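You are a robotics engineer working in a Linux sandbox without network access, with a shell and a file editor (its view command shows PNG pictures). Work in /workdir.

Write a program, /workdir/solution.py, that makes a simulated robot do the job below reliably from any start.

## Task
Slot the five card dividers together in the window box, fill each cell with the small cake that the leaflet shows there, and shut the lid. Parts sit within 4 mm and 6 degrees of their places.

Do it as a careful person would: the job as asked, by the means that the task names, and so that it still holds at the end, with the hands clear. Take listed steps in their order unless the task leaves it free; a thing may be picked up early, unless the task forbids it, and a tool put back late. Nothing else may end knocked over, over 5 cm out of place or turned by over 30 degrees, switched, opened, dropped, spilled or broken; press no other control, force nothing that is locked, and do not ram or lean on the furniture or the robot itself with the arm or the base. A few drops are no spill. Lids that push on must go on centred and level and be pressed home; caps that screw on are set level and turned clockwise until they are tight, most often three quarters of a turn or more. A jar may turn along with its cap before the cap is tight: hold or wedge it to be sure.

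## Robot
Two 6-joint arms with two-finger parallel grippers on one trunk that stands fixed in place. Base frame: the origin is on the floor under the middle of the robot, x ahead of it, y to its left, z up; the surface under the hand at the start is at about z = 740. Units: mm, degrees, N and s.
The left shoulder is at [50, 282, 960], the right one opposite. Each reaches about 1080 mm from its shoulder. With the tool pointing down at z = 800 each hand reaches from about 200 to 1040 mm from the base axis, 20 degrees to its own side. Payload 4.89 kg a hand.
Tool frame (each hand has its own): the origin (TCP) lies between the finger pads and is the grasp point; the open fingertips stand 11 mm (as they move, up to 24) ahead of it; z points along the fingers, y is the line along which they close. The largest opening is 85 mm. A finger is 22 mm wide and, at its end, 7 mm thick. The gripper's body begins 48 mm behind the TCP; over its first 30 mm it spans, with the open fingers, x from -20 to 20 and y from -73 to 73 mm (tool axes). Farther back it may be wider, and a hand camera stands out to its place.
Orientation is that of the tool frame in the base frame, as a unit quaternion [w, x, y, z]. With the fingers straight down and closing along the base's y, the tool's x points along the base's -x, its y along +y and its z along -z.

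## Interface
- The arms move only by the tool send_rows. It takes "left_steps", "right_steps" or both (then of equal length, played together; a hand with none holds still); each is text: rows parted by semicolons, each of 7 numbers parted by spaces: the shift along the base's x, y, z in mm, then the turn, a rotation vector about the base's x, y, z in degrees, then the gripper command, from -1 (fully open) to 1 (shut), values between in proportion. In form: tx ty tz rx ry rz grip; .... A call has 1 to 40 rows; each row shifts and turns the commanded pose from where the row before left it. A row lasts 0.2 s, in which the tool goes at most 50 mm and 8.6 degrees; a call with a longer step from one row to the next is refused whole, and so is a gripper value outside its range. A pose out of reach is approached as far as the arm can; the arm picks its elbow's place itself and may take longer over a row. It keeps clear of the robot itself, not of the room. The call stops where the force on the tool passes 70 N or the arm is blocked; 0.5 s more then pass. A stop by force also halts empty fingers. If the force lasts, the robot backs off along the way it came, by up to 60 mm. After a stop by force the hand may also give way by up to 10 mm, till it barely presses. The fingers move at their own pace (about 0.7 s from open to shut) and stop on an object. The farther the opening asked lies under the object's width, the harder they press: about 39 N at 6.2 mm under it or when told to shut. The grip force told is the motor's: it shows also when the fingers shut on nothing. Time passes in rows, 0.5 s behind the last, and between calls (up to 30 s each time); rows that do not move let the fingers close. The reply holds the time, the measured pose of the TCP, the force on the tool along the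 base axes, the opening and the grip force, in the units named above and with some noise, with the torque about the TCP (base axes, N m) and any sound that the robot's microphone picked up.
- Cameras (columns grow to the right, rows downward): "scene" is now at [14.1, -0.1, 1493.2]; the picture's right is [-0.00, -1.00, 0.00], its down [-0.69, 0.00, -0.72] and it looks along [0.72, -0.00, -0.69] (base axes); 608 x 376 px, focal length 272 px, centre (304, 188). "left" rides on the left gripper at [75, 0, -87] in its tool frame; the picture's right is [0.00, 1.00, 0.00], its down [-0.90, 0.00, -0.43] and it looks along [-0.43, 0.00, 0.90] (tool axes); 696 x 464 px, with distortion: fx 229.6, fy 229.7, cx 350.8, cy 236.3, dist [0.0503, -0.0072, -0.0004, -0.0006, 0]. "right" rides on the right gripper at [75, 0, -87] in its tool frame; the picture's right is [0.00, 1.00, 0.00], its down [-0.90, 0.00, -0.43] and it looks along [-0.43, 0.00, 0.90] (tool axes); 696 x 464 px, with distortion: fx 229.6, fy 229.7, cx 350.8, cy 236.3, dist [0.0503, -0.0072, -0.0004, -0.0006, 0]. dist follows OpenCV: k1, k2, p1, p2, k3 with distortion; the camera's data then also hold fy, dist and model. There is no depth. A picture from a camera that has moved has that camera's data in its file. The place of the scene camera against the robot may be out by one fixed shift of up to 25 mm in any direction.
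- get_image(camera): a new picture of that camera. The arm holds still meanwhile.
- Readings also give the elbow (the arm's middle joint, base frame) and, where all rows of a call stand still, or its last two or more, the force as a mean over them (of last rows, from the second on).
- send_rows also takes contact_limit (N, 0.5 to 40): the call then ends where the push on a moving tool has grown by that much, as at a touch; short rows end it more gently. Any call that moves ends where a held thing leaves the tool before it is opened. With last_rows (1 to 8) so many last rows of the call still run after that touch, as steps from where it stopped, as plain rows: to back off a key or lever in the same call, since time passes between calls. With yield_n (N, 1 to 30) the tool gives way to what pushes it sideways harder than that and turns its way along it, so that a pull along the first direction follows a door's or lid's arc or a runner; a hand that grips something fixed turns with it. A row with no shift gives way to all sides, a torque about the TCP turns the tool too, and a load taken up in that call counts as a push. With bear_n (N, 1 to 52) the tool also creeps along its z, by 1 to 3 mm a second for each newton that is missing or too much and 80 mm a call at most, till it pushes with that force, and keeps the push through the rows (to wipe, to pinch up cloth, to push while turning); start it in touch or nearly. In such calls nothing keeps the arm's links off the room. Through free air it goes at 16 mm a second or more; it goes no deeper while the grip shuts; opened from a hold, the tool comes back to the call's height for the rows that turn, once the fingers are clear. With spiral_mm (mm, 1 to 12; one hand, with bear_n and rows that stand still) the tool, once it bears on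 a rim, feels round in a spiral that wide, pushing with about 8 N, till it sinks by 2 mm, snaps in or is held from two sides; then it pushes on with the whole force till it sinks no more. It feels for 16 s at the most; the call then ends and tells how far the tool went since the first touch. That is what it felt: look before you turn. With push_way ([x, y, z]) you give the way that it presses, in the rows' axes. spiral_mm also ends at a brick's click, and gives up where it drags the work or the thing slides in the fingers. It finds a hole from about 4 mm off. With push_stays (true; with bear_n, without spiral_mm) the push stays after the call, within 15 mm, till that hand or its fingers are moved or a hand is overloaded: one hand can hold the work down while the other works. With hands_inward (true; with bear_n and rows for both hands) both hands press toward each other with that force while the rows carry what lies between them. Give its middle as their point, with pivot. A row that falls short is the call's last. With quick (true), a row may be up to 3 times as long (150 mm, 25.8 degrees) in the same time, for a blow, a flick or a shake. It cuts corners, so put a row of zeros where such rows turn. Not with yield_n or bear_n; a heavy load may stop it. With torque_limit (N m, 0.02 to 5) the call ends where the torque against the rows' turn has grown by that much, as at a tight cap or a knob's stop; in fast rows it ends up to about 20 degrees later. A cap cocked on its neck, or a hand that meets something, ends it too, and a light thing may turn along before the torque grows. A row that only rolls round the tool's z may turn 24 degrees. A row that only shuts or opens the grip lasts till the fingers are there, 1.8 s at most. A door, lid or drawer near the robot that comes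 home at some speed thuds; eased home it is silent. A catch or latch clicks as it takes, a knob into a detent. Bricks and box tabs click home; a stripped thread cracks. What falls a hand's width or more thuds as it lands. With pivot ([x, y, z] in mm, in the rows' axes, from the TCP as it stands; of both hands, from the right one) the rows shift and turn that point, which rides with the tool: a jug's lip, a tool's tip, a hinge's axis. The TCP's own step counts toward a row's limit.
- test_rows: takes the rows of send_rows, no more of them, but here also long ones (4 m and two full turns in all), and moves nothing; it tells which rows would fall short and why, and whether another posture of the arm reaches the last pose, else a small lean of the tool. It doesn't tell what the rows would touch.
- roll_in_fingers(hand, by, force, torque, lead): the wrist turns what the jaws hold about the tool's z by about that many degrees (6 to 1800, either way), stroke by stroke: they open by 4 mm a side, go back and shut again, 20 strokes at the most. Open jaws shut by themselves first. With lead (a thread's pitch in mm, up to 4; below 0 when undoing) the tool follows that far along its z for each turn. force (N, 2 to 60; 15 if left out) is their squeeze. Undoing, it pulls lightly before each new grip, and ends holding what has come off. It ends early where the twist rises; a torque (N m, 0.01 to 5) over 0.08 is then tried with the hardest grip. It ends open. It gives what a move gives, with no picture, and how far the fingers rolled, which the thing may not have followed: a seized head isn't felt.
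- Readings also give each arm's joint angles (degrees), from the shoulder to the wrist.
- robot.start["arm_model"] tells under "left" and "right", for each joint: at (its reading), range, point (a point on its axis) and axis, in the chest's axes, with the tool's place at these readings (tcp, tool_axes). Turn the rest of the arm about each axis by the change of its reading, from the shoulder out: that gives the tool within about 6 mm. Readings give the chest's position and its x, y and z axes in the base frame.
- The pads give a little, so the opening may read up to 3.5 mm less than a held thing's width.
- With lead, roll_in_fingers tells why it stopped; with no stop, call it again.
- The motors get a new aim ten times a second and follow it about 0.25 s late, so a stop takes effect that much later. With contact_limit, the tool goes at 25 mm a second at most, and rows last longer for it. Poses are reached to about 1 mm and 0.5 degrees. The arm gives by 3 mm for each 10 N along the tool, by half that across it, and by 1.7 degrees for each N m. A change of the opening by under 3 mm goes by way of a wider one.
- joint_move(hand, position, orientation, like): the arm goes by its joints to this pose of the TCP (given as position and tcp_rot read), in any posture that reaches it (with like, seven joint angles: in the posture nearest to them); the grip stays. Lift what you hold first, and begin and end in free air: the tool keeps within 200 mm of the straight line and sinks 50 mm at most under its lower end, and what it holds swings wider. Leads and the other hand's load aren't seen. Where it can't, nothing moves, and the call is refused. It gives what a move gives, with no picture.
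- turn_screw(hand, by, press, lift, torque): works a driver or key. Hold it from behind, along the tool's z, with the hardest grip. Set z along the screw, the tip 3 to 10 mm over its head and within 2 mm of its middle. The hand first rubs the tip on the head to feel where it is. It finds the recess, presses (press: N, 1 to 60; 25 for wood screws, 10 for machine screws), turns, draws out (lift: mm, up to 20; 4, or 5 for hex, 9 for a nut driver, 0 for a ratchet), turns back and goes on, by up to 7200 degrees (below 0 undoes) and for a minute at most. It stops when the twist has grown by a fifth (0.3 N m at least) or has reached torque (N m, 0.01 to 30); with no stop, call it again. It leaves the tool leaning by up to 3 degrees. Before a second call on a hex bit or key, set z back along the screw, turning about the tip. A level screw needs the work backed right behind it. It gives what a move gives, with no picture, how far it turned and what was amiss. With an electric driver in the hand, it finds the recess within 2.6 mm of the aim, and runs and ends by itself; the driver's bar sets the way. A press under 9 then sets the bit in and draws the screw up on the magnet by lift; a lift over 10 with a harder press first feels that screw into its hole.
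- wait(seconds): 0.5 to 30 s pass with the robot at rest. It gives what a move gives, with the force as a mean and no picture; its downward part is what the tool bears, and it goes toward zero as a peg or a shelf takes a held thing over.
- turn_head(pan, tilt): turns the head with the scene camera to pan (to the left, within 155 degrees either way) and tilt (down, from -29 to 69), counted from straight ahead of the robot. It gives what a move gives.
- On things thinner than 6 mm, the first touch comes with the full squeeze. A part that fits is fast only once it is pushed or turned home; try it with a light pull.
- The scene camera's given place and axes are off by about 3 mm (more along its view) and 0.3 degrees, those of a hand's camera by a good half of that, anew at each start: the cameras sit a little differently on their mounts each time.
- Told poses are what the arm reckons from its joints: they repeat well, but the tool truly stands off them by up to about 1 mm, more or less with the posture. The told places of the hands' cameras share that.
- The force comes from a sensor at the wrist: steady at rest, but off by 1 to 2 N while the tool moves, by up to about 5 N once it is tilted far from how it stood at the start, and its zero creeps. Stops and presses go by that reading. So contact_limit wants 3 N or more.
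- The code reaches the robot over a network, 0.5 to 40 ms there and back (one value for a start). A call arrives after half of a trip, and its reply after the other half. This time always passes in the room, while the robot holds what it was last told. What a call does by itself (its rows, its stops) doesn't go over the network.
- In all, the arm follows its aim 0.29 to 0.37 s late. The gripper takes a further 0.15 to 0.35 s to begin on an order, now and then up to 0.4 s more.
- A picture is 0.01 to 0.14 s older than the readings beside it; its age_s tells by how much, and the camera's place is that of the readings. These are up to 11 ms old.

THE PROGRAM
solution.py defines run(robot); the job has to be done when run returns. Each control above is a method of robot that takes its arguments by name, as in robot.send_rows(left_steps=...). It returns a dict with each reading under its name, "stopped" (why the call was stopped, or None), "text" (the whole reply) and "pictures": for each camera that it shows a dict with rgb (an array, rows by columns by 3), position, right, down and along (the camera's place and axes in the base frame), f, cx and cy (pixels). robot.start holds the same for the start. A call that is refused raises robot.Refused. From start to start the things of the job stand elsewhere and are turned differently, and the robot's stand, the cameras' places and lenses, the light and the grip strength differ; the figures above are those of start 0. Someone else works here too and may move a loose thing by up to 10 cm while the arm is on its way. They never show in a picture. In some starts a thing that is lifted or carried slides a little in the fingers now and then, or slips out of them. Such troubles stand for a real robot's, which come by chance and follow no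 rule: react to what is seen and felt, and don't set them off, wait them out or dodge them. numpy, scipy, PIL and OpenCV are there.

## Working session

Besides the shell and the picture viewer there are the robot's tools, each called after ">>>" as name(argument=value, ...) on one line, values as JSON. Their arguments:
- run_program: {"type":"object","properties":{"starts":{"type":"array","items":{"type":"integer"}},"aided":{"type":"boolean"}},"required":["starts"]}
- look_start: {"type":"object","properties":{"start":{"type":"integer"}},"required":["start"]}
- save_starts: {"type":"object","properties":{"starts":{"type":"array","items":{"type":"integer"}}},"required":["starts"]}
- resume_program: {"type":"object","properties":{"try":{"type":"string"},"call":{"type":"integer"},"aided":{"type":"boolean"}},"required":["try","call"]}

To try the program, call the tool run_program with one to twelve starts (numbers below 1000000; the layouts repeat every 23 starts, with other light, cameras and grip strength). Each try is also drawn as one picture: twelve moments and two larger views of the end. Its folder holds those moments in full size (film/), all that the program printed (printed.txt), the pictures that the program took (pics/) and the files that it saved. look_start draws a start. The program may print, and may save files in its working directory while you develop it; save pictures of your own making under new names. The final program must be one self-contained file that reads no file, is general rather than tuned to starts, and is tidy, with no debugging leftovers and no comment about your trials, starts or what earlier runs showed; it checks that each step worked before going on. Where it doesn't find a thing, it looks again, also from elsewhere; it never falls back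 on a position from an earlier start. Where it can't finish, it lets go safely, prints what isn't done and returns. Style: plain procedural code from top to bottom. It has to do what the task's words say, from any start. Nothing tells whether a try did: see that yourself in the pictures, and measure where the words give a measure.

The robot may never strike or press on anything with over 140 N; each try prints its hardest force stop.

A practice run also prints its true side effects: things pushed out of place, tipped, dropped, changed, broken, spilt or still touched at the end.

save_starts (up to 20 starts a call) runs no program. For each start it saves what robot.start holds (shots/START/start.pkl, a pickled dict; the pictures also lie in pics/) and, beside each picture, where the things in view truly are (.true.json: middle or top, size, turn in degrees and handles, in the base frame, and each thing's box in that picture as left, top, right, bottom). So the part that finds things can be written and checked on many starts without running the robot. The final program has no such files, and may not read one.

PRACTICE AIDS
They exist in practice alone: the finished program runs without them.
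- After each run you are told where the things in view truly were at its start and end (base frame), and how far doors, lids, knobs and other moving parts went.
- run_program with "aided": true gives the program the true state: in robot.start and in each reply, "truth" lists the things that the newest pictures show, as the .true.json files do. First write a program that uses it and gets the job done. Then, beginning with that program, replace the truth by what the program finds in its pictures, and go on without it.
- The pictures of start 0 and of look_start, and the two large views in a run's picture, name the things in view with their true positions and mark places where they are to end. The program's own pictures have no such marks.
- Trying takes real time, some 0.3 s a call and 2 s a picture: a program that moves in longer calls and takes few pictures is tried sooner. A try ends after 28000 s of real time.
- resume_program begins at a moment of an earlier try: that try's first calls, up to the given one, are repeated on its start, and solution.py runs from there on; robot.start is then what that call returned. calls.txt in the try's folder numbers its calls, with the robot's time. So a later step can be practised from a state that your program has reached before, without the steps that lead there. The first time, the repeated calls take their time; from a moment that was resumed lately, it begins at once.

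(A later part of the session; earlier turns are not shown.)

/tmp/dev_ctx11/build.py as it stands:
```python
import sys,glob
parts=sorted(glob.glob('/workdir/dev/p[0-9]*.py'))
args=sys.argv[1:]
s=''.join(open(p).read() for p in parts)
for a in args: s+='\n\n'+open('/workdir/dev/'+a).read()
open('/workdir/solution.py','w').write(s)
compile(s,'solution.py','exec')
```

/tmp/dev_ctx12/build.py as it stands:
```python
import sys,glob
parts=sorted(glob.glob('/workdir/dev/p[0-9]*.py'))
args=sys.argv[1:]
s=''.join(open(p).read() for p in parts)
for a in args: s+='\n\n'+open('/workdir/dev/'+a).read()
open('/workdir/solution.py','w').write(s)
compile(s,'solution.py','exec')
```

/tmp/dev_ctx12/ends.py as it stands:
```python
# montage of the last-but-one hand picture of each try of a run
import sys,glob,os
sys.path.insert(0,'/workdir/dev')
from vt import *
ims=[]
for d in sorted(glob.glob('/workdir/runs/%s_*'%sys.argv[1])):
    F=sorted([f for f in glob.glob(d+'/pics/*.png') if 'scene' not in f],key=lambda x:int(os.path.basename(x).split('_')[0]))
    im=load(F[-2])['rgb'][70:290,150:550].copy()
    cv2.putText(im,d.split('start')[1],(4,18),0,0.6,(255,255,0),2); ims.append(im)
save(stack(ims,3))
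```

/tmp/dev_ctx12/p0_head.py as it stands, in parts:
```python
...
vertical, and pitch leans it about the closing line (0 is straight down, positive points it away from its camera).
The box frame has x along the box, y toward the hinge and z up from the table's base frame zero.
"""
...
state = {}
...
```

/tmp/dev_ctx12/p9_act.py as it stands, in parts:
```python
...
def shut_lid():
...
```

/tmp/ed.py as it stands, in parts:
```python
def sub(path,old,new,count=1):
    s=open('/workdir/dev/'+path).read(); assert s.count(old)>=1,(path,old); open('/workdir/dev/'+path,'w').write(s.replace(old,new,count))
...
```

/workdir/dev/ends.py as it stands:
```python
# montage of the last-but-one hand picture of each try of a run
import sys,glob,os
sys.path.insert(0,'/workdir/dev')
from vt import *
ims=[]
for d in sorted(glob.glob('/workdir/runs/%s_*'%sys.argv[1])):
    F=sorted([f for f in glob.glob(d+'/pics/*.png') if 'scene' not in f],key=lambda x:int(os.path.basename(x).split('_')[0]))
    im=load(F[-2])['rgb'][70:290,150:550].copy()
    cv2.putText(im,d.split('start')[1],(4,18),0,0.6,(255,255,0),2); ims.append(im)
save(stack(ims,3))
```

```bash
cd /workdir; sed -n 2050,2312p solution.py
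```

```text
        raise Trouble("the box does not stay in its place")
    over, under, straight, _ = card_path(card, state["box"], *way)
    glide(hand, [over])
    if feel(hand, under, 4.0, 2.5):
        raise Trouble("the divider does not get under the box's rim")
    glide(hand, [straight], 5.0, 2.0)
    follow_box([look(hand)])
    home, along = card_path(card, state["box"], *way)[3], heading(straight[3])
    home[:3] -= along * ((home[:3] - straight[:3]) @ along)
    shortfall = sink(hand, home, straight[2] - home[2])
    if shortfall > CARD_GRIP_DEPTH + 3.0:
        raise Trouble("the divider does not find its slots")
    card.update(where="loose", proud=0.0, off=np.zeros(3))
    release(hand, CARD_OPENING)
    glide(hand, [raised(state["pose"][hand], 55.0)], 12.0)
    view = look(hand)
    follow_box([view])
    if shortfall > 4.0:
        press_card(card)
    note_card(card, [view])
    if card["where"] != "box":
        raise Trouble("the divider does not sit in its place")


def fingers_in_box(frames, tips, alongs, width):
    """The hand and the tool poses with the fingertips at that height across each frame, within the box."""
    grips = combinations(alongs, FLIPS, (0.0, -8.0, 8.0, -16.0, 16.0))
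    paths = np.array([[pinch(frame, tips, grip, width) for frame in frames] for grip in grips])
    paths = np.concatenate([paths, raised(paths[:, :1], 45.0)], 1)
    blocks = obstacles(("box", *cakes_at("astray"))) + wall_blocks(state["box"])
    effort = 0.3 * abs(grips[:, 2]) + 0.005 * abs(paths[:, 0, 3])
    rooms = {hand: room_along(hand, paths, width, blocks) for hand in SIDE}
    score, hand, index = max((min(room, 6.0) - effort[index] - 1e3 * (room < 1.0), hand, index) for hand in SIDE
                             for index, room in enumerate(rooms[hand]))
    if score < -500.0:
        raise Trouble("no hand reaches into the box")
    return hand, paths[index, :-1]


def press_card(card):
    """Presses a card home by its middle, and notes how far its top still stands too high."""
    hand, (pose,) = fingers_in_box([seat(card, state["box"])], FLOOR_Z + CARD_HEIGHT, (0.0,), 0.0)
    travel(hand, raised(pose, 45.0), 0.0)
    glide(hand, [raised(pose, 22.0)], 12.0)
    feel(hand, raised(pose, -3.0), 6.0, 1.0)
    card["proud"] = max(0.0, state["pose"][hand][2] - pose[2])
    glide(hand, [raised(pose, 45.0)], 12.0)


def square_card(card):
    """Draws a short card in the box square, with the shut fingers resting on the top of one end."""
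    home = seat(card, state["box"])
    askew = card["off"][2]
    frames = [home + [0.0, 0.0, turn - np.clip(0.4 * askew, -4.5, 4.5)] for turn in (askew, -1.2 * np.sign(askew))]
    hand, (start, goal) = fingers_in_box(frames, FLOOR_Z + CARD_HEIGHT, (-46.0, 46.0), 0.0)
    travel(hand, raised(start, 45.0), 0.0)
    glide(hand, [raised(start, 14.0)], 12.0)
    glide(hand, [raised(start, 2.0)], 2.0)
    play(hand, between([raised(start, 2.0)] * 6 + [raised(goal, 2.0)], 1.0), bear_n=3.5)
    glide(hand, [raised(goal, 8.0)], 2.0)
    glide(hand, [raised(goal, 45.0)], 12.0)


def set_card(card):
    if card["where"] == "box":
        return
    plan = plan_card(card, state["box"])
    if plan is None and plan_card(card, state["box"], state["cakes"]):
        shift_cake(min(cakes_at("table"), key=lambda cake: np.linalg.norm(cake["middle"][:2] - card["frame"][:2])),
                   [state["box"]])
        plan = plan_card(card, state["box"])
    if plan is None:
        raise Trouble("no hand can bring a divider to the box")
    if card["where"] != "rack":
        take_card(card, *plan)
        return_card(card, plan[0])
    take_card(card, *plan)
    lower_card(card, *plan)
    if abs(card["off"][2]) > 3.5:
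        square_card(card)


# ---------------------------------------------------------------- setting the box right, and the lid

def centre_cake(cake):
    """Draws a cake to the middle of its cell with the shut fingers resting lightly on its top."""
    way, points = off_centre(cake), surface(cake)
    rolling = np.cross(cake["axis"], UP)
    way += rolling * (way @ rolling)
    way *= 1.0 + 1.0 / max(np.linalg.norm(way), 2.0)
    top = cake["middle"][2] + points[np.hypot(*points[:, :2].T) < 12.0, 2].max(initial=CAKE_HEIGHT / 2)
    frames = [(*place[:2], state["box"][2]) for place in (cake["middle"], cake["middle"] + way)]
    hand, (start, goal) = fingers_in_box(frames, top - 3.0, (0.0,), 0.0)
    travel(hand, raised(start, 45.0), 0.0)
    glide(hand, [raised(start, 10.0)], 12.0)
    feel(hand, start, 4.0, 1.0)
    start[2] = goal[2] = max(start[2], state["pose"][hand][2] - 2.5)
    glide(hand, [start, goal], 1.0)
    glide(hand, [raised(goal, 8.0)], 2.0)
    glide(hand, [raised(goal, 45.0)], 12.0)


def fetch_stray(cake):
    """Takes a cake that lies amiss out of the box and sets it on the table. Tells whether it came."""
    plan = plan_fetch(cake)
    if plan is None:
        return False
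    hand, grip, high, snug, wide = plan
    noted = cake["middle"]
    travel(hand, raised(high, 45.0), wide, (cake,))
    follow_box([look(hand)])
    grip, high = (pose + np.append(cake["middle"] - noted, (0.0, 0.0)) for pose in (grip, high))
    glide(hand, [raised(high, 45.0), raised(high, 16.0)], 10.0)
    feel(hand, high, 4.0, 1.0)
    set_opening(hand, snug)
    widths = np.arange(snug - 1.5, 34.9, -1.5)
    for first in range(min(3, len(widths))):
        if sink(hand, grip, high[2] - grip[2], 4.0, 1.0, 3.0) > 5.0:
            break
        grip = state["pose"][hand]
        lift = between([grip, raised(grip, 14.0)], 3.0)[1:]
        if close_on_cake(hand, widths[first:first + 3], snug) and not play(hand, lift) and holds(hand):
            note_held(cake, hand, grip)
            return_cake(cake, hand)
            return True
        set_opening(hand, snug)
    glide(hand, [raised(state["pose"][hand], 14.0)], 3.0)
    glide(hand, [raised(high, 45.0)], 10.0)
    return False


def tidy_box():
    """Takes strays out of the box, turns the cards square and centres the cakes. Tells whether all then sits right."""
    for slack in np.linspace(0.0, 0.8, 6):
        look_into_box()
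        strays = sorted(cakes_at("astray"), key=lambda cake: -cake["middle"][2])
        askew = [card for card in cards_at("box") if abs(card["off"][2]) > 2.3 + slack]
        aside = [cake for cake in cakes_at("cell") if np.linalg.norm(off_centre(cake)) > 2.3 + slack]
        if not strays and not askew and not aside:
            return True
        if (askew and not slack) or not any(fetch_stray(cake) for cake in strays):
            for card in askew:
                square_card(card)
            for cake in strays + aside:
                centre_cake(cake)
    return False


def finish_box():
    """Makes sure that each cell has its cake and that all sits right."""
    for cell in range(len(CELLS)):
        fill_cell(cell)
    tidy = tidy_box()
    if len({cake["cell"] for cake in cakes_at("cell")}) < len(CELLS):
        raise Trouble("a cell is without its cake")
    if not tidy:
        print("Not done: some things in the box may sit a little out of their places.")


def lead_lid(goal):
    """Leads the lid to an angle with one finger; to shut it, the finger presses it home."""
    plan, opens = plan_lid(state["box"], state["lid"], goal), goal > state["lid"]
    if plan is None:
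        raise Trouble("no hand reaches the lid")
    hand, grip = plan
    angles = np.linspace(max(state["lid"], 6.0), max(goal, 6.0), int(abs(goal - state["lid"]) / 1.5) + 1)
    travel(hand, raised(lid_path(state["box"], grip, angles, opens)[0], 30.0), LID_OPENING)
    if state["lid"] > 90.0:
        follow_box([look(hand)])
    path = lid_path(state["box"], grip, angles, opens)
    glide(hand, [raised(path[0], 30.0), path[0]], 8.0)
    glide(hand, path[1:], 4.0)
    end, last = lid_path(state["box"], grip, [goal], opens)
    if not goal:
        feel(hand, raised(last, -4.0), 5.0, 1.0)
        end = raised(last, 30.0)
    glide(hand, [end], 8.0)
    glide(hand, [within_reach(hand, raised(end, 100.0 if not goal else 50.0))])
    state["lid"] = goal


def shut_lid():
    for _ in range(3):
        lead_lid(0.0)
        state["lid"] = 60.0
        state["lid"] = lid_angle(views_of(to_world(state["box"], (0, -40.0, RIM_Z)), 270.0, 3))
        if state["lid"] < 2.5:
            return
    raise Trouble("the lid does not shut")


# ---------------------------------------------------------------- the job

def free_hand(hand):
    """Puts back what the hand still holds and draws it out of the work."""
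    thing = state["held"][hand]
    if thing is not None and holds(hand):
        (return_cake if "kind" in thing else return_card)(thing, hand)
    elif thing is not None:
        thing["where"] = "lost"
    release(hand, CARD_OPENING if state["width"][hand] <= CARD_OPENING else max(state["width"][hand], CELL_OPENING))
    if state["pose"][hand][2] < RIM_Z + 60.0:
        glide(hand, [within_reach(hand, backed(state["pose"][hand], 60.0))], 10.0)


def take_stock():
    """Frees the hands, looks at everything anew and sets right what has gone amiss in the box."""
    for hand in SIDE:
        free_hand(hand)
    if state["lid"] < 90.0 and len(cakes_at("cell")) == len(CELLS):
        return
    all_seen = look_round()
    if state["lid"] != LID_OPEN:
        lead_lid(LID_OPEN)
        all_seen = look_round()
    if not workable(state["box"]):
        bring_box_near()
    if cards_at("box", "lost") or not all_seen:
        tidy_box()


def attempt(step, *things):
    """Does a step; after trouble it takes stock and tries again."""
    for tries in range(6):
        try:
            if tries:
                take_stock()
            return step(*things)
        except (Trouble, state["robot"].Refused) as trouble:
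            print("Trouble:", trouble)
            last = trouble
    raise Trouble(last)


def park():
    """Leaves both hands empty and clear of the work."""
    for hand in (*SIDE, *SIDE):
        try:
            if np.linalg.norm(state["pose"][hand] - rest_pose(hand)) > 20.0:
                free_hand(hand)
                travel(hand, rest_pose(hand), alone=False)
        except (Trouble, state["robot"].Refused) as trouble:
            print("Trouble:", trouble)


def run(robot):
    begin(robot)
    try:
        attempt(look_round)
        read = attempt(read_leaflet)
        attempt(bring_box_near)
        if not read and not attempt(read_leaflet):
            raise Trouble("the leaflet cannot be read")
        for card in state["cards"]:
            attempt(set_card, card)
        for cell in range(len(CELLS)):
            attempt(fill_cell, cell)
        attempt(finish_box)
        attempt(shut_lid)
    except Trouble as trouble:
        print("Given up: %s. Not done: %d dividers, %d cakes and the lid."
              % (trouble, len(SLOTS) + 1 - len(cards_at("box")), len(CELLS) - len(cakes_at("cell"))))
    park()
```

```bash
cd /workdir; cat /tmp/ed.py | head -30; python3 - <<'E'
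import sys; sys.path.insert(0,'/tmp')
from ed import sub
sub('p0_head.py', "The box frame has x along the box, y toward the hinge and z up from the table's base frame zero.", "The box frame has x along the box, y toward the hinge and the base frame's z.")
sub('p9_act.py', 'def shut_lid():\n', 'def shut_lid():\n    """Shuts the lid and looks whether it is shut, keeping clear of it as if it still stood half open."""\n')
sub('p9_act.py', '''    """Does a step; after trouble it takes stock and tries again."""''', '''    """Does a step; after trouble, a refused call or a search with nothing to go by, it takes stock and tries again."""''')
sub('p9_act.py', '''        except (Trouble, state["robot"].Refused) as trouble:
            print("Trouble:", trouble)
            last = trouble''', '''        except (Trouble, state["robot"].Refused, ValueError, IndexError) as trouble:
            print("Trouble:", trouble)
            last = trouble''')
E
python3 dev/build.py; awk 'length>120' solution.py | wc -l; python3 - <<'E'
import ast,re
src=open('/workdir/solution.py').read()
t=ast.parse(src)
names=[n.name for n in t.body if isinstance(n,(ast.FunctionDef,ast.ClassDef))]
for n in t.body:
    if isinstance(n,ast.Assign):
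        for tg in n.targets:
            names+=[x.id for x in ast.walk(tg) if isinstance(x,ast.Name)]
print([n for n in names if len(re.findall(r'\b'+n+r'\b',src))<2])
print([n for n in set(names) if names.count(n)>1])
E
```

```text
def sub(path,old,new,count=1):
    s=open('/workdir/dev/'+path).read(); assert s.count(old)>=1,(path,old); open('/workdir/dev/'+path,'w').write(s.replace(old,new,count))
def cut(path,start,end,new):
    s=open('/workdir/dev/'+path).read(); i=s.index(start); j=s.index(end,i+1) if end else len(s); open('/workdir/dev/'+path,'w').write(s[:i]+new+s[j:])
0
['run']
[]
```

>>> run_program(starts=[213,214,215,216,217,218,219,220,221,222,223,224], aided=false)

```text
start 213: the program ran to its end; ended at 1083 s after 704 calls; force stops 0; side effects: none; picture: runs/060_start213/film.png
truly, at the start (base frame, mm): window box middle [917.0, -137.0, 775.0], turned 175.0 degrees; long divider middle [788.0, -260.0, 766.0], turned 0.0 degrees; short divider middle [713.0, -298.0, 766.0], turned 0.0 degrees; short divider middle [713.0, -336.0, 766.0], turned 0.0 degrees; short divider middle [713.0, -374.0, 766.0], turned 0.0 degrees; short divider middle [713.0, -412.0, 766.0], turned 0.0 degrees; steamed cake middle [715.0, -57.0, 771.0], turned 170.0 degrees; steamed cake middle [638.0, 250.0, 771.0], turned 156.0 degrees; sesame ball middle [918.0, -351.0, 771.0], turned -78.0 degrees; sesame ball middle [1020.0, 199.0, 759.0], turned -97.0 degrees; coconut cake middle [851.0, 217.0, 771.0], turned 60.0 degrees; coconut cake middle [674.0, -146.0, 771.0], turned 73.0 degrees; chocolate cake middle [867.0, 362.0, 759.0], turned -98.0 degrees; chocolate cake middle [756.0, 259.0, 771.0], turned 82.0 degrees; yam cake middle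 [649.0, -465.0, 759.0], turned 134.0 degrees; yam cake middle [785.0, -22.0, 771.0], turned 105.0 degrees
truly, at the end (base frame, mm): window box middle [810.0, -30.0, 775.0], turned -74.0 degrees; long divider middle [810.0, -30.0, 769.0], turned -74.0 degrees; short divider middle [785.0, 57.0, 769.0], turned 17.0 degrees; short divider middle [801.0, -1.0, 769.0], turned 16.0 degrees; short divider middle [818.0, -59.0, 769.0], turned 16.0 degrees; short divider middle [835.0, -116.0, 769.0], turned 17.0 degrees; steamed cake middle [747.0, 76.0, 774.0], turned 157.0 degrees; steamed cake middle [807.0, 94.0, 774.0], turned 158.0 degrees; sesame ball middle [822.0, 37.0, 774.0], turned -77.0 degrees; sesame ball middle [763.0, 17.0, 774.0], turned 28.0 degrees; coconut cake middle [780.0, -40.0, 774.0], turned 79.0 degrees; coconut cake middle [840.0, -22.0, 774.0], turned 76.0 degrees; chocolate cake middle [855.0, -79.0, 774.0], turned 57.0 degrees; chocolate cake middle [797.0, -97.0, 774.0], turned 81.0 degrees; yam cake middle [812.0, -154.0, 774.0], turned 138.0 degrees; yam cake middle [874.0, -137.0, 774.0], turned 105.0 degrees
Trouble: the fingers closed on no cake

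start 214: the program ran to its end; ended at 1593 s after 1011 calls; force stops 0; side effects: none; picture: runs/060_start214/film.png
truly, at the start (base frame, mm): window box middle [912.0, 142.0, 775.0], turned 4.0 degrees; long divider middle [838.0, -110.0, 766.0], turned 0.0 degrees; short divider middle [763.0, -148.0, 766.0], turned 0.0 degrees; short divider middle [763.0, -186.0, 766.0], turned 0.0 degrees; short divider middle [763.0, -224.0, 766.0], turned 0.0 degrees; short divider middle [763.0, -262.0, 766.0], turned 0.0 degrees; steamed cake middle [896.0, 461.0, 759.0], turned 168.0 degrees; steamed cake middle [827.0, 513.0, 759.0], turned -10.0 degrees; sesame ball middle [801.0, -2.0, 771.0], turned 2.0 degrees; sesame ball middle [741.0, 259.0, 771.0], turned 133.0 degrees; coconut cake middle [869.0, 353.0, 771.0], turned 159.0 degrees; coconut cake middle [916.0, 24.0, 771.0], turned -94.0 degrees; chocolate cake middle [711.0, 158.0, 771.0], turned 150.0 degrees; chocolate cake middle [720.0, 376.0, 771.0], turned 59.0 degrees; yam cake middle [978.0, -300.0, 759.0], turned 18.0 degrees; yam cake middle [733.0, -57.0, 771.0], turned -167.0 degrees
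truly, at the end (base frame, mm): window box middle [807.0, 79.0, 775.0], turned -76.0 degrees; long divider middle [807.0, 79.0, 769.0], turned -76.0 degrees; short divider middle [785.0, 167.0, 769.0], turned 14.0 degrees; short divider middle [800.0, 109.0, 769.0], turned 14.0 degrees; short divider middle [814.0, 50.0, 769.0], turned 14.0 degrees; short divider middle [829.0, -8.0, 769.0], turned 14.0 degrees; steamed cake middle [809.0, 203.0, 774.0], turned 166.0 degrees; steamed cake middle [750.0, 187.0, 774.0], turned 30.0 degrees; sesame ball middle [822.0, 145.0, 774.0], turned -80.0 degrees; sesame ball middle [763.0, 131.0, 774.0], turned -170.0 degrees; coconut cake middle [838.0, 86.0, 774.0], turned 158.0 degrees; coconut cake middle [778.0, 71.0, 774.0], turned -77.0 degrees; chocolate cake middle [793.0, 14.0, 774.0], turned 146.0 degrees; chocolate cake middle [853.0, 29.0, 774.0], turned 55.0 degrees; yam cake middle [805.0, -44.0, 774.0], turned 67.0 degrees; yam cake middle [867.0, -30.0, 774.0], turned -169.0 degrees
Trouble: a cake is not where it was
Trouble: the right hand was stopped: stopped in row 2 (right hand): the held thing left the tool; the commanded pose is now the measured one
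Trouble: the left hand was stopped: stopped in row 3 (left hand): the held thing left the tool; the commanded pose is now the measured one
Trouble: the right hand was stopped: stopped in row 14 (right hand): the held thing left the tool; the commanded pose is now the measured one

start 215: the program ran to its end; ended at 911 s after 592 calls; force stops 0; side effects: none; picture: runs/060_start215/film.png
truly, at the start (base frame, mm): window box middle [889.0, 68.0, 775.0], turned 89.0 degrees; long divider middle [788.0, -160.0, 766.0], turned 0.0 degrees; short divider middle [713.0, -198.0, 766.0], turned 0.0 degrees; short divider middle [713.0, -236.0, 766.0], turned 0.0 degrees; short divider middle [713.0, -274.0, 766.0], turned 0.0 degrees; short divider middle [713.0, -312.0, 766.0], turned 0.0 degrees; steamed cake middle [656.0, 381.0, 771.0], turned -1.0 degrees; steamed cake middle [640.0, 232.0, 771.0], turned -166.0 degrees; sesame ball middle [903.0, -220.0, 771.0], turned -143.0 degrees; sesame ball middle [760.0, 370.0, 771.0], turned -116.0 degrees; coconut cake middle [692.0, 31.0, 771.0], turned 123.0 degrees; coconut cake middle [808.0, -362.0, 759.0], turned 22.0 degrees; chocolate cake middle [1019.0, 334.0, 759.0], turned -171.0 degrees; chocolate cake middle [850.0, 348.0, 771.0], turned 79.0 degrees; yam cake middle [730.0, -362.0, 759.0], turned 155.0 degrees; yam cake middle [974.0, -331.0, 759.0], turned -78.0 degrees
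truly, at the end (base frame, mm): window box middle [799.0, 43.0, 775.0], turned -91.0 degrees; long divider middle [799.0, 43.0, 769.0], turned 89.0 degrees; short divider middle [800.0, 133.0, 769.0], turned -1.0 degrees; short divider middle [799.0, 73.0, 769.0], turned -1.0 degrees; short divider middle [799.0, 13.0, 769.0], turned -1.0 degrees; short divider middle [797.0, -46.0, 769.0], turned 0.0 degrees; steamed cake middle [832.0, 161.0, 774.0], turned -2.0 degrees; steamed cake middle [770.0, 162.0, 774.0], turned -168.0 degrees; sesame ball middle [769.0, 104.0, 774.0], turned -146.0 degrees; sesame ball middle [831.0, 103.0, 774.0], turned -117.0 degrees; coconut cake middle [830.0, 43.0, 774.0], turned 124.0 degrees; coconut cake middle [769.0, 42.0, 774.0], turned 22.0 degrees; chocolate cake middle [768.0, -17.0, 774.0], turned -147.0 degrees; chocolate cake middle [829.0, -18.0, 774.0], turned 78.0 degrees; yam cake middle [830.0, -79.0, 774.0], turned 154.0 degrees; yam cake middle [767.0, -76.0, 774.0], turned -152.0 degrees
Trouble: a cake is not where it was

start 216: the program ran to its end; ended at 753 s after 505 calls; force stops 0; side effects: none; picture: runs/060_start216/film.png
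truly, at the start (base frame, mm): window box middle [866.0, -20.0, 775.0], turned -90.0 degrees; long divider middle [788.0, -210.0, 766.0], turned 0.0 degrees; short divider middle [713.0, -248.0, 766.0], turned 0.0 degrees; short divider middle [713.0, -286.0, 766.0], turned 0.0 degrees; short divider middle [713.0, -324.0, 766.0], turned 0.0 degrees; short divider middle [713.0, -362.0, 766.0], turned 0.0 degrees; steamed cake middle [681.0, 308.0, 771.0], turned 154.0 degrees; steamed cake middle [637.0, 7.0, 771.0], turned -41.0 degrees; sesame ball middle [882.0, -434.0, 759.0], turned -140.0 degrees; sesame ball middle [729.0, 87.0, 771.0], turned 53.0 degrees; coconut cake middle [940.0, 317.0, 771.0], turned -136.0 degrees; coconut cake middle [665.0, -131.0, 771.0], turned -25.0 degrees; chocolate cake middle [673.0, 204.0, 771.0], turned -104.0 degrees; chocolate cake middle [758.0, 183.0, 771.0], turned 166.0 degrees; yam cake middle [917.0, -270.0, 771.0], turned 8.0 degrees; yam cake middle [742.0, -77.0, 771.0], turned 164.0 degrees
truly, at the end (base frame, mm): window box middle [813.0, 9.0, 775.0], turned -110.0 degrees; long divider middle [813.0, 9.0, 769.0], turned 70.0 degrees; short divider middle [843.0, 94.0, 769.0], turned -20.0 degrees; short divider middle [823.0, 37.0, 769.0], turned -21.0 degrees; short divider middle [802.0, -19.0, 769.0], turned -20.0 degrees; short divider middle [781.0, -76.0, 769.0], turned -20.0 degrees; steamed cake middle [883.0, 111.0, 774.0], turned 148.0 degrees; steamed cake middle [825.0, 132.0, 774.0], turned -46.0 degrees; sesame ball middle [863.0, 57.0, 774.0], turned -144.0 degrees; sesame ball middle [804.0, 77.0, 774.0], turned 51.0 degrees; coconut cake middle [842.0, -2.0, 774.0], turned -141.0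 degrees; coconut cake middle [784.0, 22.0, 774.0], turned -30.0 degrees; chocolate cake middle [821.0, -59.0, 774.0], turned -107.0 degrees; chocolate cake middle [763.0, -37.0, 774.0], turned 163.0 degrees; yam cake middle [743.0, -92.0, 774.0], turned 2.0 degrees; yam cake middle [801.0, -115.0, 774.0], turned 160.0 degrees

start 217: the program ran to its end; ended at 1297 s after 859 calls; force stops 0; side effects: none; picture: runs/060_start217/film.png
truly, at the start (base frame, mm): window box middle [862.0, -63.0, 775.0], turned -90.0 degrees; long divider middle [786.0, -254.0, 766.0], turned 0.0 degrees; short divider middle [711.0, -292.0, 766.0], turned 0.0 degrees; short divider middle [711.0, -330.0, 766.0], turned 0.0 degrees; short divider middle [712.0, -368.0, 766.0], turned 0.0 degrees; short divider middle [712.0, -406.0, 766.0], turned 0.0 degrees; steamed cake middle [642.0, 279.0, 771.0], turned -24.0 degrees; steamed cake middle [660.0, -92.0, 771.0], turned 63.0 degrees; sesame ball middle [842.0, -508.0, 759.0], turned -94.0 degrees; sesame ball middle [916.0, 363.0, 759.0], turned 82.0 degrees; coconut cake middle [759.0, 210.0, 771.0], turned -127.0 degrees; coconut cake middle [901.0, -443.0, 759.0], turned 0.0 degrees; chocolate cake middle [737.0, -24.0, 771.0], turned 52.0 degrees; chocolate cake middle [771.0, 316.0, 759.0], turned -55.0 degrees; yam cake middle [728.0, -163.0, 771.0], turned 119.0 degrees; yam cake middle [1024.0, -338.0, 759.0], turned -52.0 degrees
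truly, at the end (base frame, mm): window box middle [815.0, -20.0, 775.0], turned -79.0 degrees; long divider middle [815.0, -20.0, 769.0], turned -79.0 degrees; short divider middle [798.0, 68.0, 769.0], turned 11.0 degrees; short divider middle [810.0, 9.0, 769.0], turned 11.0 degrees; short divider middle [821.0, -50.0, 769.0], turned 11.0 degrees; short divider middle [832.0, -109.0, 769.0], turned 11.0 degrees; steamed cake middle [763.0, 92.0, 774.0], turned -26.0 degrees; steamed cake middle [823.0, 102.0, 774.0], turned 60.0 degrees; sesame ball middle [835.0, 45.0, 774.0], turned -100.0 degrees; sesame ball middle [773.0, 33.0, 774.0], turned -93.0 degrees; coconut cake middle [786.0, -27.0, 774.0], turned -130.0 degrees; coconut cake middle [847.0, -15.0, 774.0], turned -6.0 degrees; chocolate cake middle [857.0, -74.0, 774.0], turned 51.0 degrees; chocolate cake middle [795.0, -85.0, 774.0], turned -60.0 degrees; yam cake middle [807.0, -143.0, 774.0], turned 75.0 degrees; yam cake middle [869.0, -132.0, 774.0], turned 157.0 degrees
Trouble: the left hand was stopped: stopped in row 9 (left hand): the held thing left the tool; the commanded pose is now the measured one
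Trouble: the right hand was stopped: stopped in row 8 (right hand): the held thing left the tool; the commanded pose is now the measured one
Trouble: the right hand was stopped: stopped in row 12 (right hand): the held thing left the tool; the commanded pose is now the measured one

start 218: the program ran to its end; ended at 920 s after 638 calls; force stops 0; side effects: none; picture: runs/060_start218/film.png
truly, at the start (base frame, mm): window box middle [900.0, 110.0, 775.0], turned -94.0 degrees; long divider middle [790.0, -161.0, 766.0], turned 0.0 degrees; short divider middle [715.0, -198.0, 766.0], turned 0.0 degrees; short divider middle [715.0, -236.0, 766.0], turned 0.0 degrees; short divider middle [714.0, -274.0, 766.0], turned 0.0 degrees; short divider middle [714.0, -312.0, 766.0], turned 0.0 degrees; steamed cake middle [760.0, 189.0, 771.0], turned -76.0 degrees; steamed cake middle [665.0, 158.0, 771.0], turned -55.0 degrees; sesame ball middle [718.0, -119.0, 771.0], turned 1.0 degrees; sesame ball middle [636.0, 266.0, 771.0], turned -20.0 degrees; coconut cake middle [744.0, 96.0, 771.0], turned -117.0 degrees; coconut cake middle [799.0, -405.0, 759.0], turned 49.0 degrees; chocolate cake middle [743.0, 339.0, 771.0], turned -86.0 degrees; chocolate cake middle [754.0, 22.0, 771.0], turned 160.0 degrees; yam cake middle [907.0, -264.0, 771.0], turned 58.0 degrees; yam cake middle [935.0, -380.0, 759.0], turned 141.0 degrees
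truly, at the end (base frame, mm): window box middle [820.0, 55.0, 775.0], turned -83.0 degrees; long divider middle [819.0, 55.0, 769.0], turned -83.0 degrees; short divider middle [808.0, 144.0, 769.0], turned 8.0 degrees; short divider middle [816.0, 85.0, 769.0], turned 7.0 degrees; short divider middle [823.0, 25.0, 769.0], turned 7.0 degrees; short divider middle [831.0, -34.0, 769.0], turned 7.0 degrees; steamed cake middle [775.0, 169.0, 774.0], turned -72.0 degrees; steamed cake middle [836.0, 177.0, 774.0], turned -49.0 degrees; sesame ball middle [781.0, 110.0, 774.0], turned 9.0 degrees; sesame ball middle [843.0, 118.0, 774.0], turned -12.0 degrees; coconut cake middle [790.0, 51.0, 774.0], turned -119.0 degrees; coconut cake middle [851.0, 58.0, 774.0], turned 56.0 degrees; chocolate cake middle [797.0, -9.0, 774.0], turned -77.0 degrees; chocolate cake middle [858.0, -2.0, 774.0], turned 167.0 degrees; yam cake middle [805.0, -68.0, 774.0], turned 62.0 degrees; yam cake middle [866.0, -61.0, 774.0], turned 151.0 degrees
Trouble: a cake is not where it was

start 219: the program ran to its end; ended at 850 s after 584 calls; force stops 0; side effects: none; picture: runs/060_start219/film.png
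truly, at the start (base frame, mm): window box middle [866.0, 130.0, 775.0], turned -90.0 degrees; long divider middle [788.0, -60.0, 766.0], turned 0.0 degrees; short divider middle [713.0, -98.0, 766.0], turned 0.0 degrees; short divider middle [713.0, -136.0, 766.0], turned 0.0 degrees; short divider middle [713.0, -174.0, 766.0], turned 0.0 degrees; short divider middle [713.0, -212.0, 766.0], turned 0.0 degrees; steamed cake middle [794.0, 338.0, 771.0], turned -49.0 degrees; steamed cake middle [766.0, 211.0, 771.0], turned -6.0 degrees; sesame ball middle [676.0, 52.0, 771.0], turned 179.0 degrees; sesame ball middle [940.0, 349.0, 771.0], turned 150.0 degrees; coconut cake middle [685.0, 177.0, 771.0], turned 129.0 degrees; coconut cake middle [900.0, -177.0, 771.0], turned 94.0 degrees; chocolate cake middle [631.0, 525.0, 761.0], turned -2.0 degrees; chocolate cake middle [675.0, 392.0, 771.0], turned 107.0 degrees; yam cake middle [760.0, 65.0, 771.0], turned -122.0 degrees; yam cake middle [908.0, -257.0, 759.0], turned -173.0 degrees
truly, at the end (base frame, mm): window box middle [772.0, 126.0, 775.0], turned -80.0 degrees; long divider middle [771.0, 126.0, 769.0], turned -80.0 degrees; short divider middle [755.0, 215.0, 769.0], turned 10.0 degrees; short divider middle [766.0, 156.0, 769.0], turned 10.0 degrees; short divider middle [777.0, 97.0, 769.0], turned 11.0 degrees; short divider middle [787.0, 38.0, 769.0], turned 10.0 degrees; steamed cake middle [720.0, 239.0, 774.0], turned 127.0 degrees; steamed cake middle [780.0, 250.0, 774.0], turned -11.0 degrees; sesame ball middle [791.0, 191.0, 774.0], turned 173.0 degrees; sesame ball middle [730.0, 180.0, 774.0], turned 144.0 degrees; coconut cake middle [742.0, 120.0, 774.0], turned 123.0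 degrees; coconut cake middle [803.0, 132.0, 774.0], turned 89.0 degrees; chocolate cake middle [752.0, 61.0, 774.0], turned -120.0 degrees; chocolate cake middle [813.0, 73.0, 774.0], turned 101.0 degrees; yam cake middle [763.0, 2.0, 774.0], turned -128.0 degrees; yam cake middle [824.0, 12.0, 774.0], turned -180.0 degrees

start 220: the program ran to its end; ended at 1009 s after 677 calls; force stops 0; side effects: none; picture: runs/060_start220/film.png
truly, at the start (base frame, mm): window box middle [912.0, 29.0, 775.0], turned 69.0 degrees; long divider middle [788.0, -160.0, 766.0], turned 0.0 degrees; short divider middle [713.0, -198.0, 766.0], turned 0.0 degrees; short divider middle [713.0, -236.0, 766.0], turned 0.0 degrees; short divider middle [713.0, -274.0, 766.0], turned 0.0 degrees; short divider middle [713.0, -312.0, 766.0], turned 0.0 degrees; steamed cake middle [814.0, 352.0, 771.0], turned -101.0 degrees; steamed cake middle [652.0, -74.0, 771.0], turned -81.0 degrees; sesame ball middle [882.0, -401.0, 759.0], turned -174.0 degrees; sesame ball middle [660.0, 415.0, 759.0], turned -67.0 degrees; coconut cake middle [872.0, 246.0, 771.0], turned 133.0 degrees; coconut cake middle [950.0, -370.0, 759.0], turned -124.0 degrees; chocolate cake middle [709.0, 62.0, 771.0], turned -74.0 degrees; chocolate cake middle [906.0, 346.0, 771.0], turned -129.0 degrees; yam cake middle [998.0, -239.0, 759.0], turned -33.0 degrees; yam cake middle [732.0, -384.0, 759.0], turned 120.0 degrees
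truly, at the end (base frame, mm): window box middle [784.0, 31.0, 775.0], turned -70.0 degrees; long divider middle [784.0, 30.0, 769.0], turned -70.0 degrees; short divider middle [754.0, 115.0, 769.0], turned 20.0 degrees; short divider middle [774.0, 58.0, 769.0], turned 19.0 degrees; short divider middle [794.0, 2.0, 769.0], turned 19.0 degrees; short divider middle [814.0, -55.0, 769.0], turned 20.0 degrees; steamed cake middle [774.0, 154.0, 774.0], turned -97.0 degrees; steamed cake middle [716.0, 133.0, 774.0], turned -76.0 degrees; sesame ball middle [794.0, 97.0, 774.0], turned -168.0 degrees; sesame ball middle [734.0, 76.0, 774.0], turned -63.0 degrees; coconut cake middle [755.0, 19.0, 774.0], turned 135.0 degrees; coconut cake middle [813.0, 41.0, 774.0], turned -119.0 degrees; chocolate cake middle [835.0, -15.0, 774.0], turned -71.0 degrees; chocolate cake middle [775.0, -37.0, 774.0], turned -123.0 degrees; yam cake middle [796.0, -93.0, 774.0], turned -29.0 degrees; yam cake middle [853.0, -70.0, 774.0], turned 121.0 degrees
Trouble: the cake does not go down into its cell

start 221: the program ran to its end; ended at 900 s after 604 calls; force stops 0; side effects: none; picture: runs/060_start221/film.png
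truly, at the start (base frame, mm): window box middle [934.0, 29.0, 775.0], turned 128.0 degrees; long divider middle [788.0, -160.0, 766.0], turned 0.0 degrees; short divider middle [713.0, -198.0, 766.0], turned 0.0 degrees; short divider middle [713.0, -236.0, 766.0], turned 0.0 degrees; short divider middle [713.0, -274.0, 766.0], turned 0.0 degrees; short divider middle [713.0, -312.0, 766.0], turned 0.0 degrees; steamed cake middle [640.0, 409.0, 759.0], turned 123.0 degrees; steamed cake middle [637.0, 21.0, 771.0], turned -40.0 degrees; sesame ball middle [744.0, -45.0, 771.0], turned 46.0 degrees; sesame ball middle [748.0, 366.0, 771.0], turned 4.0 degrees; coconut cake middle [658.0, -67.0, 771.0], turned 53.0 degrees; coconut cake middle [865.0, -397.0, 759.0], turned -151.0 degrees; chocolate cake middle [918.0, 427.0, 761.0], turned -5.0 degrees; chocolate cake middle [758.0, 245.0, 771.0], turned 64.0 degrees; yam cake middle [739.0, -378.0, 759.0], turned 145.0 degrees; yam cake middle [636.0, -371.0, 759.0], turned -148.0 degrees
truly, at the end (base frame, mm): window box middle [799.0, 28.0, 775.0], turned -82.0 degrees; long divider middle [799.0, 28.0, 769.0], turned -82.0 degrees; short divider middle [787.0, 118.0, 769.0], turned 8.0 degrees; short divider middle [795.0, 58.0, 769.0], turned 8.0 degrees; short divider middle [803.0, -2.0, 769.0], turned 8.0 degrees; short divider middle [811.0, -61.0, 769.0], turned 8.0 degrees; steamed cake middle [813.0, 150.0, 774.0], turned 114.0 degrees; steamed cake middle [753.0, 143.0, 774.0], turned -30.0 degrees; sesame ball middle [822.0, 91.0, 774.0], turned 31.0 degrees; sesame ball middle [760.0, 82.0, 774.0], turned -2.0 degrees; coconut cake middle [830.0, 30.0, 774.0], turned 46.0 degrees; coconut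 cake middle [769.0, 23.0, 774.0], turned -157.0 degrees; chocolate cake middle [839.0, -27.0, 774.0], turned 161.0 degrees; chocolate cake middle [777.0, -35.0, 774.0], turned 56.0 degrees; yam cake middle [847.0, -88.0, 774.0], turned 136.0 degrees; yam cake middle [783.0, -95.0, 774.0], turned -159.0 degrees
Trouble: a cake is not where it was

start 222: the program ran to its end; ended at 1089 s after 719 calls; force stops 0; side effects: none; picture: runs/060_start222/film.png
truly, at the start (base frame, mm): window box middle [822.0, 27.0, 775.0], turned 157.0 degrees; long divider middle [788.0, -160.0, 766.0], turned 0.0 degrees; short divider middle [713.0, -198.0, 766.0], turned 0.0 degrees; short divider middle [713.0, -236.0, 766.0], turned 0.0 degrees; short divider middle [713.0, -274.0, 766.0], turned 0.0 degrees; short divider middle [713.0, -312.0, 766.0], turned 0.0 degrees; steamed cake middle [895.0, 415.0, 759.0], turned -116.0 degrees; steamed cake middle [732.0, 411.0, 764.0], turned 170.0 degrees; sesame ball middle [920.0, -373.0, 759.0], turned 130.0 degrees; sesame ball middle [1016.0, 351.0, 759.0], turned -99.0 degrees; coconut cake middle [709.0, 341.0, 771.0], turned -4.0 degrees; coconut cake middle [712.0, -393.0, 759.0], turned -171.0 degrees; chocolate cake middle [1024.0, 281.0, 761.0], turned -114.0 degrees; chocolate cake middle [812.0, 414.0, 759.0], turned -24.0 degrees; yam cake middle [852.0, -262.0, 771.0], turned 161.0 degrees; yam cake middle [812.0, -383.0, 759.0], turned -44.0 degrees
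truly, at the end (base frame, mm): window box middle [770.0, 29.0, 775.0], turned -83.0 degrees; long divider middle [770.0, 28.0, 769.0], turned -83.0 degrees; short divider middle [758.0, 118.0, 769.0], turned 7.0 degrees; short divider middle [766.0, 58.0, 769.0], turned 7.0 degrees; short divider middle [774.0, -2.0, 769.0], turned 7.0 degrees; short divider middle [781.0, -61.0, 769.0], turned 7.0 degrees; steamed cake middle [787.0, 151.0, 774.0], turned -109.0 degrees; steamed cake middle [726.0, 142.0, 774.0], turned 176.0 degrees; sesame ball middle [793.0, 92.0, 774.0], turned 135.0 degrees; sesame ball middle [731.0, 84.0, 774.0], turned -72.0 degrees; coconut cake middle [801.0, 33.0, 774.0], turned 3.0 degrees; coconut cake middle [739.0, 23.0, 774.0], turned -161.0 degrees; chocolate cake middle [748.0, -36.0, 774.0], turned -101.0 degrees; chocolate cake middle [809.0, -27.0, 774.0], turned -17.0 degrees; yam cake middle [754.0, -94.0, 774.0], turned 169.0 degrees; yam cake middle [817.0, -88.0, 774.0], turned -38.0 degrees
Trouble: a cake is not where it was

start 223: the program ran to its end; ended at 900 s after 585 calls; force stops 0; side effects: none; picture: runs/060_start223/film.png
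truly, at the start (base frame, mm): window box middle [866.0, -20.0, 775.0], turned -90.0 degrees; long divider middle [788.0, -210.0, 766.0], turned 0.0 degrees; short divider middle [713.0, -248.0, 766.0], turned 0.0 degrees; short divider middle [713.0, -286.0, 766.0], turned 0.0 degrees; short divider middle [713.0, -324.0, 766.0], turned 0.0 degrees; short divider middle [713.0, -362.0, 766.0], turned 0.0 degrees; steamed cake middle [696.0, 14.0, 771.0], turned -158.0 degrees; steamed cake middle [658.0, 316.0, 771.0], turned -146.0 degrees; sesame ball middle [743.0, -451.0, 759.0], turned 14.0 degrees; sesame ball middle [743.0, 404.0, 759.0], turned 55.0 degrees; coconut cake middle [869.0, 209.0, 771.0], turned 66.0 degrees; coconut cake middle [907.0, -446.0, 759.0], turned 86.0 degrees; chocolate cake middle [676.0, 120.0, 771.0], turned 154.0 degrees; chocolate cake middle [756.0, -118.0, 771.0], turned -9.0 degrees; yam cake middle [985.0, -401.0, 759.0], turned -85.0 degrees; yam cake middle [686.0, -135.0, 771.0], turned 77.0 degrees
truly, at the end (base frame, mm): window box middle [824.0, -23.0, 775.0], turned -69.0 degrees; long divider middle [824.0, -24.0, 769.0], turned -69.0 degrees; short divider middle [792.0, 60.0, 769.0], turned 21.0 degrees; short divider middle [814.0, 4.0, 769.0], turned 21.0 degrees; short divider middle [835.0, -52.0, 769.0], turned 21.0 degrees; short divider middle [856.0, -108.0, 769.0], turned 21.0 degrees; steamed cake middle [810.0, 100.0, 774.0], turned -151.0 degrees; steamed cake middle [754.0, 78.0, 774.0], turned -140.0 degrees; sesame ball middle [830.0, 45.0, 774.0], turned 17.0 degrees; sesame ball middle [774.0, 22.0, 774.0], turned -10.0 degrees; coconut cake middle [796.0, -33.0, 774.0], turned -168.0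 degrees; coconut cake middle [855.0, -13.0, 774.0], turned 91.0 degrees; chocolate cake middle [817.0, -89.0, 774.0], turned 159.0 degrees; chocolate cake middle [876.0, -69.0, 774.0], turned -5.0 degrees; yam cake middle [897.0, -125.0, 774.0], turned -80.0 degrees; yam cake middle [838.0, -146.0, 774.0], turned 81.0 degrees

start 224: the program ran to its end; ended at 1207 s after 845 calls; force stops 0; side effects: none; picture: runs/060_start224/film.png
truly, at the start (base frame, mm): window box middle [879.0, -112.0, 775.0], turned 27.0 degrees; long divider middle [788.0, -260.0, 766.0], turned 0.0 degrees; short divider middle [713.0, -298.0, 766.0], turned 0.0 degrees; short divider middle [713.0, -336.0, 766.0], turned 0.0 degrees; short divider middle [713.0, -374.0, 766.0], turned 0.0 degrees; short divider middle [713.0, -412.0, 766.0], turned 0.0 degrees; steamed cake middle [919.0, 328.0, 761.0], turned -47.0 degrees; steamed cake middle [1024.0, 174.0, 759.0], turned 6.0 degrees; sesame ball middle [977.0, -460.0, 759.0], turned -28.0 degrees; sesame ball middle [945.0, 111.0, 771.0], turned 48.0 degrees; coconut cake middle [789.0, 202.0, 771.0], turned -104.0 degrees; coconut cake middle [780.0, -469.0, 759.0], turned 111.0 degrees; chocolate cake middle [666.0, 164.0, 771.0], turned 20.0 degrees; chocolate cake middle [766.0, 276.0, 771.0], turned 16.0 degrees; yam cake middle [936.0, -315.0, 771.0], turned -141.0 degrees; yam cake middle [656.0, -179.0, 771.0], turned -37.0 degrees
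truly, at the end (base frame, mm): window box middle [784.0, -15.0, 775.0], turned -93.0 degrees; long divider middle [784.0, -15.0, 769.0], turned 87.0 degrees; short divider middle [789.0, 75.0, 769.0], turned -3.0 degrees; short divider middle [786.0, 15.0, 769.0], turned -3.0 degrees; short divider middle [782.0, -45.0, 769.0], turned -3.0 degrees; short divider middle [780.0, -105.0, 769.0], turned -3.0 degrees; steamed cake middle [822.0, 103.0, 774.0], turned -101.0 degrees; steamed cake middle [1022.0, 102.0, 759.0], turned 5.0 degrees; sesame ball middle [977.0, -460.0, 759.0], turned -28.0 degrees; sesame ball middle [672.0, 241.0, 771.0], turned 67.0 degrees; coconut cake middle [789.0, 202.0, 771.0], turned -104.0 degrees; coconut cake middle [780.0, -469.0, 759.0], turned 111.0 degrees; chocolate cake middle [666.0, 164.0, 771.0], turned 20.0 degrees; chocolate cake middle [766.0, 276.0, 771.0], turned 16.0 degrees; yam cake middle [936.0, -315.0, 771.0], turned -141.0 degrees; yam cake middle [656.0, -179.0, 771.0], turned -37.0 degrees
Trouble: the fingers closed on no cake
Trouble: no steamed cake can be brought to its cell
Trouble: no steamed cake can be brought to its cell
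Trouble: no steamed cake can be brought to its cell
Trouble: no steamed cake can be brought to its cell
Trouble: no steamed cake can be brought to its cell
Trouble: no steamed cake can be brought to its cell
Given up: no steamed cake can be brought to its cell. Not done: 0 dividers, 9 cakes and the lid.
```

```bash
cd /workdir; cp solution.py /tmp/solution_060.py; python3 dev/ends.py 060; ls runs/060_start224 runs/060_start224/pics | head -30; ls runs/060_start224/pics/*.png | wc -l; head -5 runs/060_start224/calls.txt; cat /tmp/lidfit.py | head -50; cat dev/off.py
```

```text
runs/060_start224:
calls.txt
film
film.png
pics
printed.txt
solution.py

runs/060_start224/pics:
000_left.json
000_left.png
000_right.json
000_right.png
000_scene.json
000_scene.png
005_left.json
005_left.png
008_left.json
008_left.png
012_left.json
012_left.png
015_left.json
015_left.png
020_right.json
020_right.png
024_right.json
024_right.png
027_right.json
027_right.png
031_right.json
215
1 2.2 s send_rows
2 4.2 s send_rows
3 5.1 s send_rows
4 5.1 s get_image
5 6.7 s send_rows
import sys; sys.path.insert(0,'/workdir/dev')
from off import *
import os,json
def pic_view(path):
    d=vt.load(path); hand='left' if 'left' in path else 'right'
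    # tool from camera
    Rc=np.array([d['right'],d['down'],d['along']]).T
    Ct=np.array([[0,1,0],[-0.903,0,-0.43],[-0.43,0,0.903]]).T
    axes=Rc@np.linalg.inv(Ct); place=d['position']-axes@np.array([75,0,-87.])
    return make_view(hand,d,(place,axes),85.0)
def files(run): return sorted([f for f in glob.glob(f'/workdir/runs/{run}/pics/*.png') if 'scene' not in f and not os.path.basename(f).startswith('000')],key=lambda x:int(os.path.basename(x).split('_')[0]))
def prep(run):
    fresh(); state.update(cards=[],cakes=[]); F=files(run); S=[pic_view(f) for f in F[:8]]
    for h in SIDE: calibrate_camera(h,[v for v in S if v['hand']==h])
    return F,S
def lid_scores(views,box,angles):
    out=[]
    for a in angles:
        x=np.linspace(-130,130,14)[:,None]
        bar=lid_point(x,np.array([120.0,124.0,128.0,111.0]),0.0,a)
        out.append(share(views,'lid',to_world(box,bar)).mean(0)@(1,1,1,-3)/3.0)
    return np.array(out)
# offline harness: loads the parts and recorded runs
import sys,glob,pickle,time
sys.path.insert(0,'/workdir/dev')
import vt
from vt import save,stack
exec(''.join(open(p).read() for p in sorted(glob.glob('/workdir/dev/p[0-9]*.py'))))
np.set_printoptions(suppress=True, precision=2, linewidth=200)
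RUNS=['010_start5','010_start15','010_start17']+['013_start%d'%i for i in (23,24,29,30,37,43,45)]
def fresh():
    state.clear(); state.update(white={},mount={h:np.zeros(3) for h in SIDE},lid=LID_OPEN,load={h:None for h in SIDE})
def load_run(run):
    D=vt.records(run); T={}
    for d in D:
        for t in d['truth'] or []: T.setdefault((t['name'],tuple(np.round(np.array(t['centre'])/3))),t)
    return D,list(T.values())
def view_of(d): return make_view(d['hand'],d['cam'],d['meas'],d['width'])
def tbox(T):
    b=[t for t in T if t['name']=='window box'][0]; return np.array([*b['centre'][:2],b['yaw']])
def tcakes(T): return [t for t in T if t['name'].split()[0] in KINDS]
def u8(x): return np.clip(x,0,255).astype(np.uint8)

def prepared(run):
    fresh(); D,T=load_run(run); S=[]
    for h in SIDE:
        vs=[view_of(d) for d in D if d['hand']==h and d['tag']=='survey']; calibrate_camera(h,vs); S+=vs
    return D,T,S
PAL={'steamed':(255,0,160),'sesame':(255,190,0),'coconut':(0,220,0),'chocolate':(255,0,0),'yam':(150,0,255),'lid':(0,90,255),'board':(70,60,30),'card':(0,170,170),'white':(90,90,90)}
def classes(v): return u8(sum(colour(v,k)[...,None]*np.array(c) for k,c in PAL.items()))

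def restore(run,n):
    """state and view at picture call n of a logged run"""
    D=vt.records(run); d=[d for d in D if d['n']==n][0]
    state.clear(); state.update(pickle.loads(d['state'])); [c.setdefault('rack',c['frame']) for c in state['cards']]; return d,view_of(d)
def overlay(v,pts,col=(255,0,0),im=None,k=2):
    im=cv2.resize(u8(v['rgb']),None,fx=k,fy=k,interpolation=cv2.INTER_CUBIC) if im is None else im
    for p in project(v,np.reshape(pts,(-1,3))): cv2.circle(im,(int((p[0]+.5)*k),int((p[1]+.5)*k)),0,col,-1)
    return im
```

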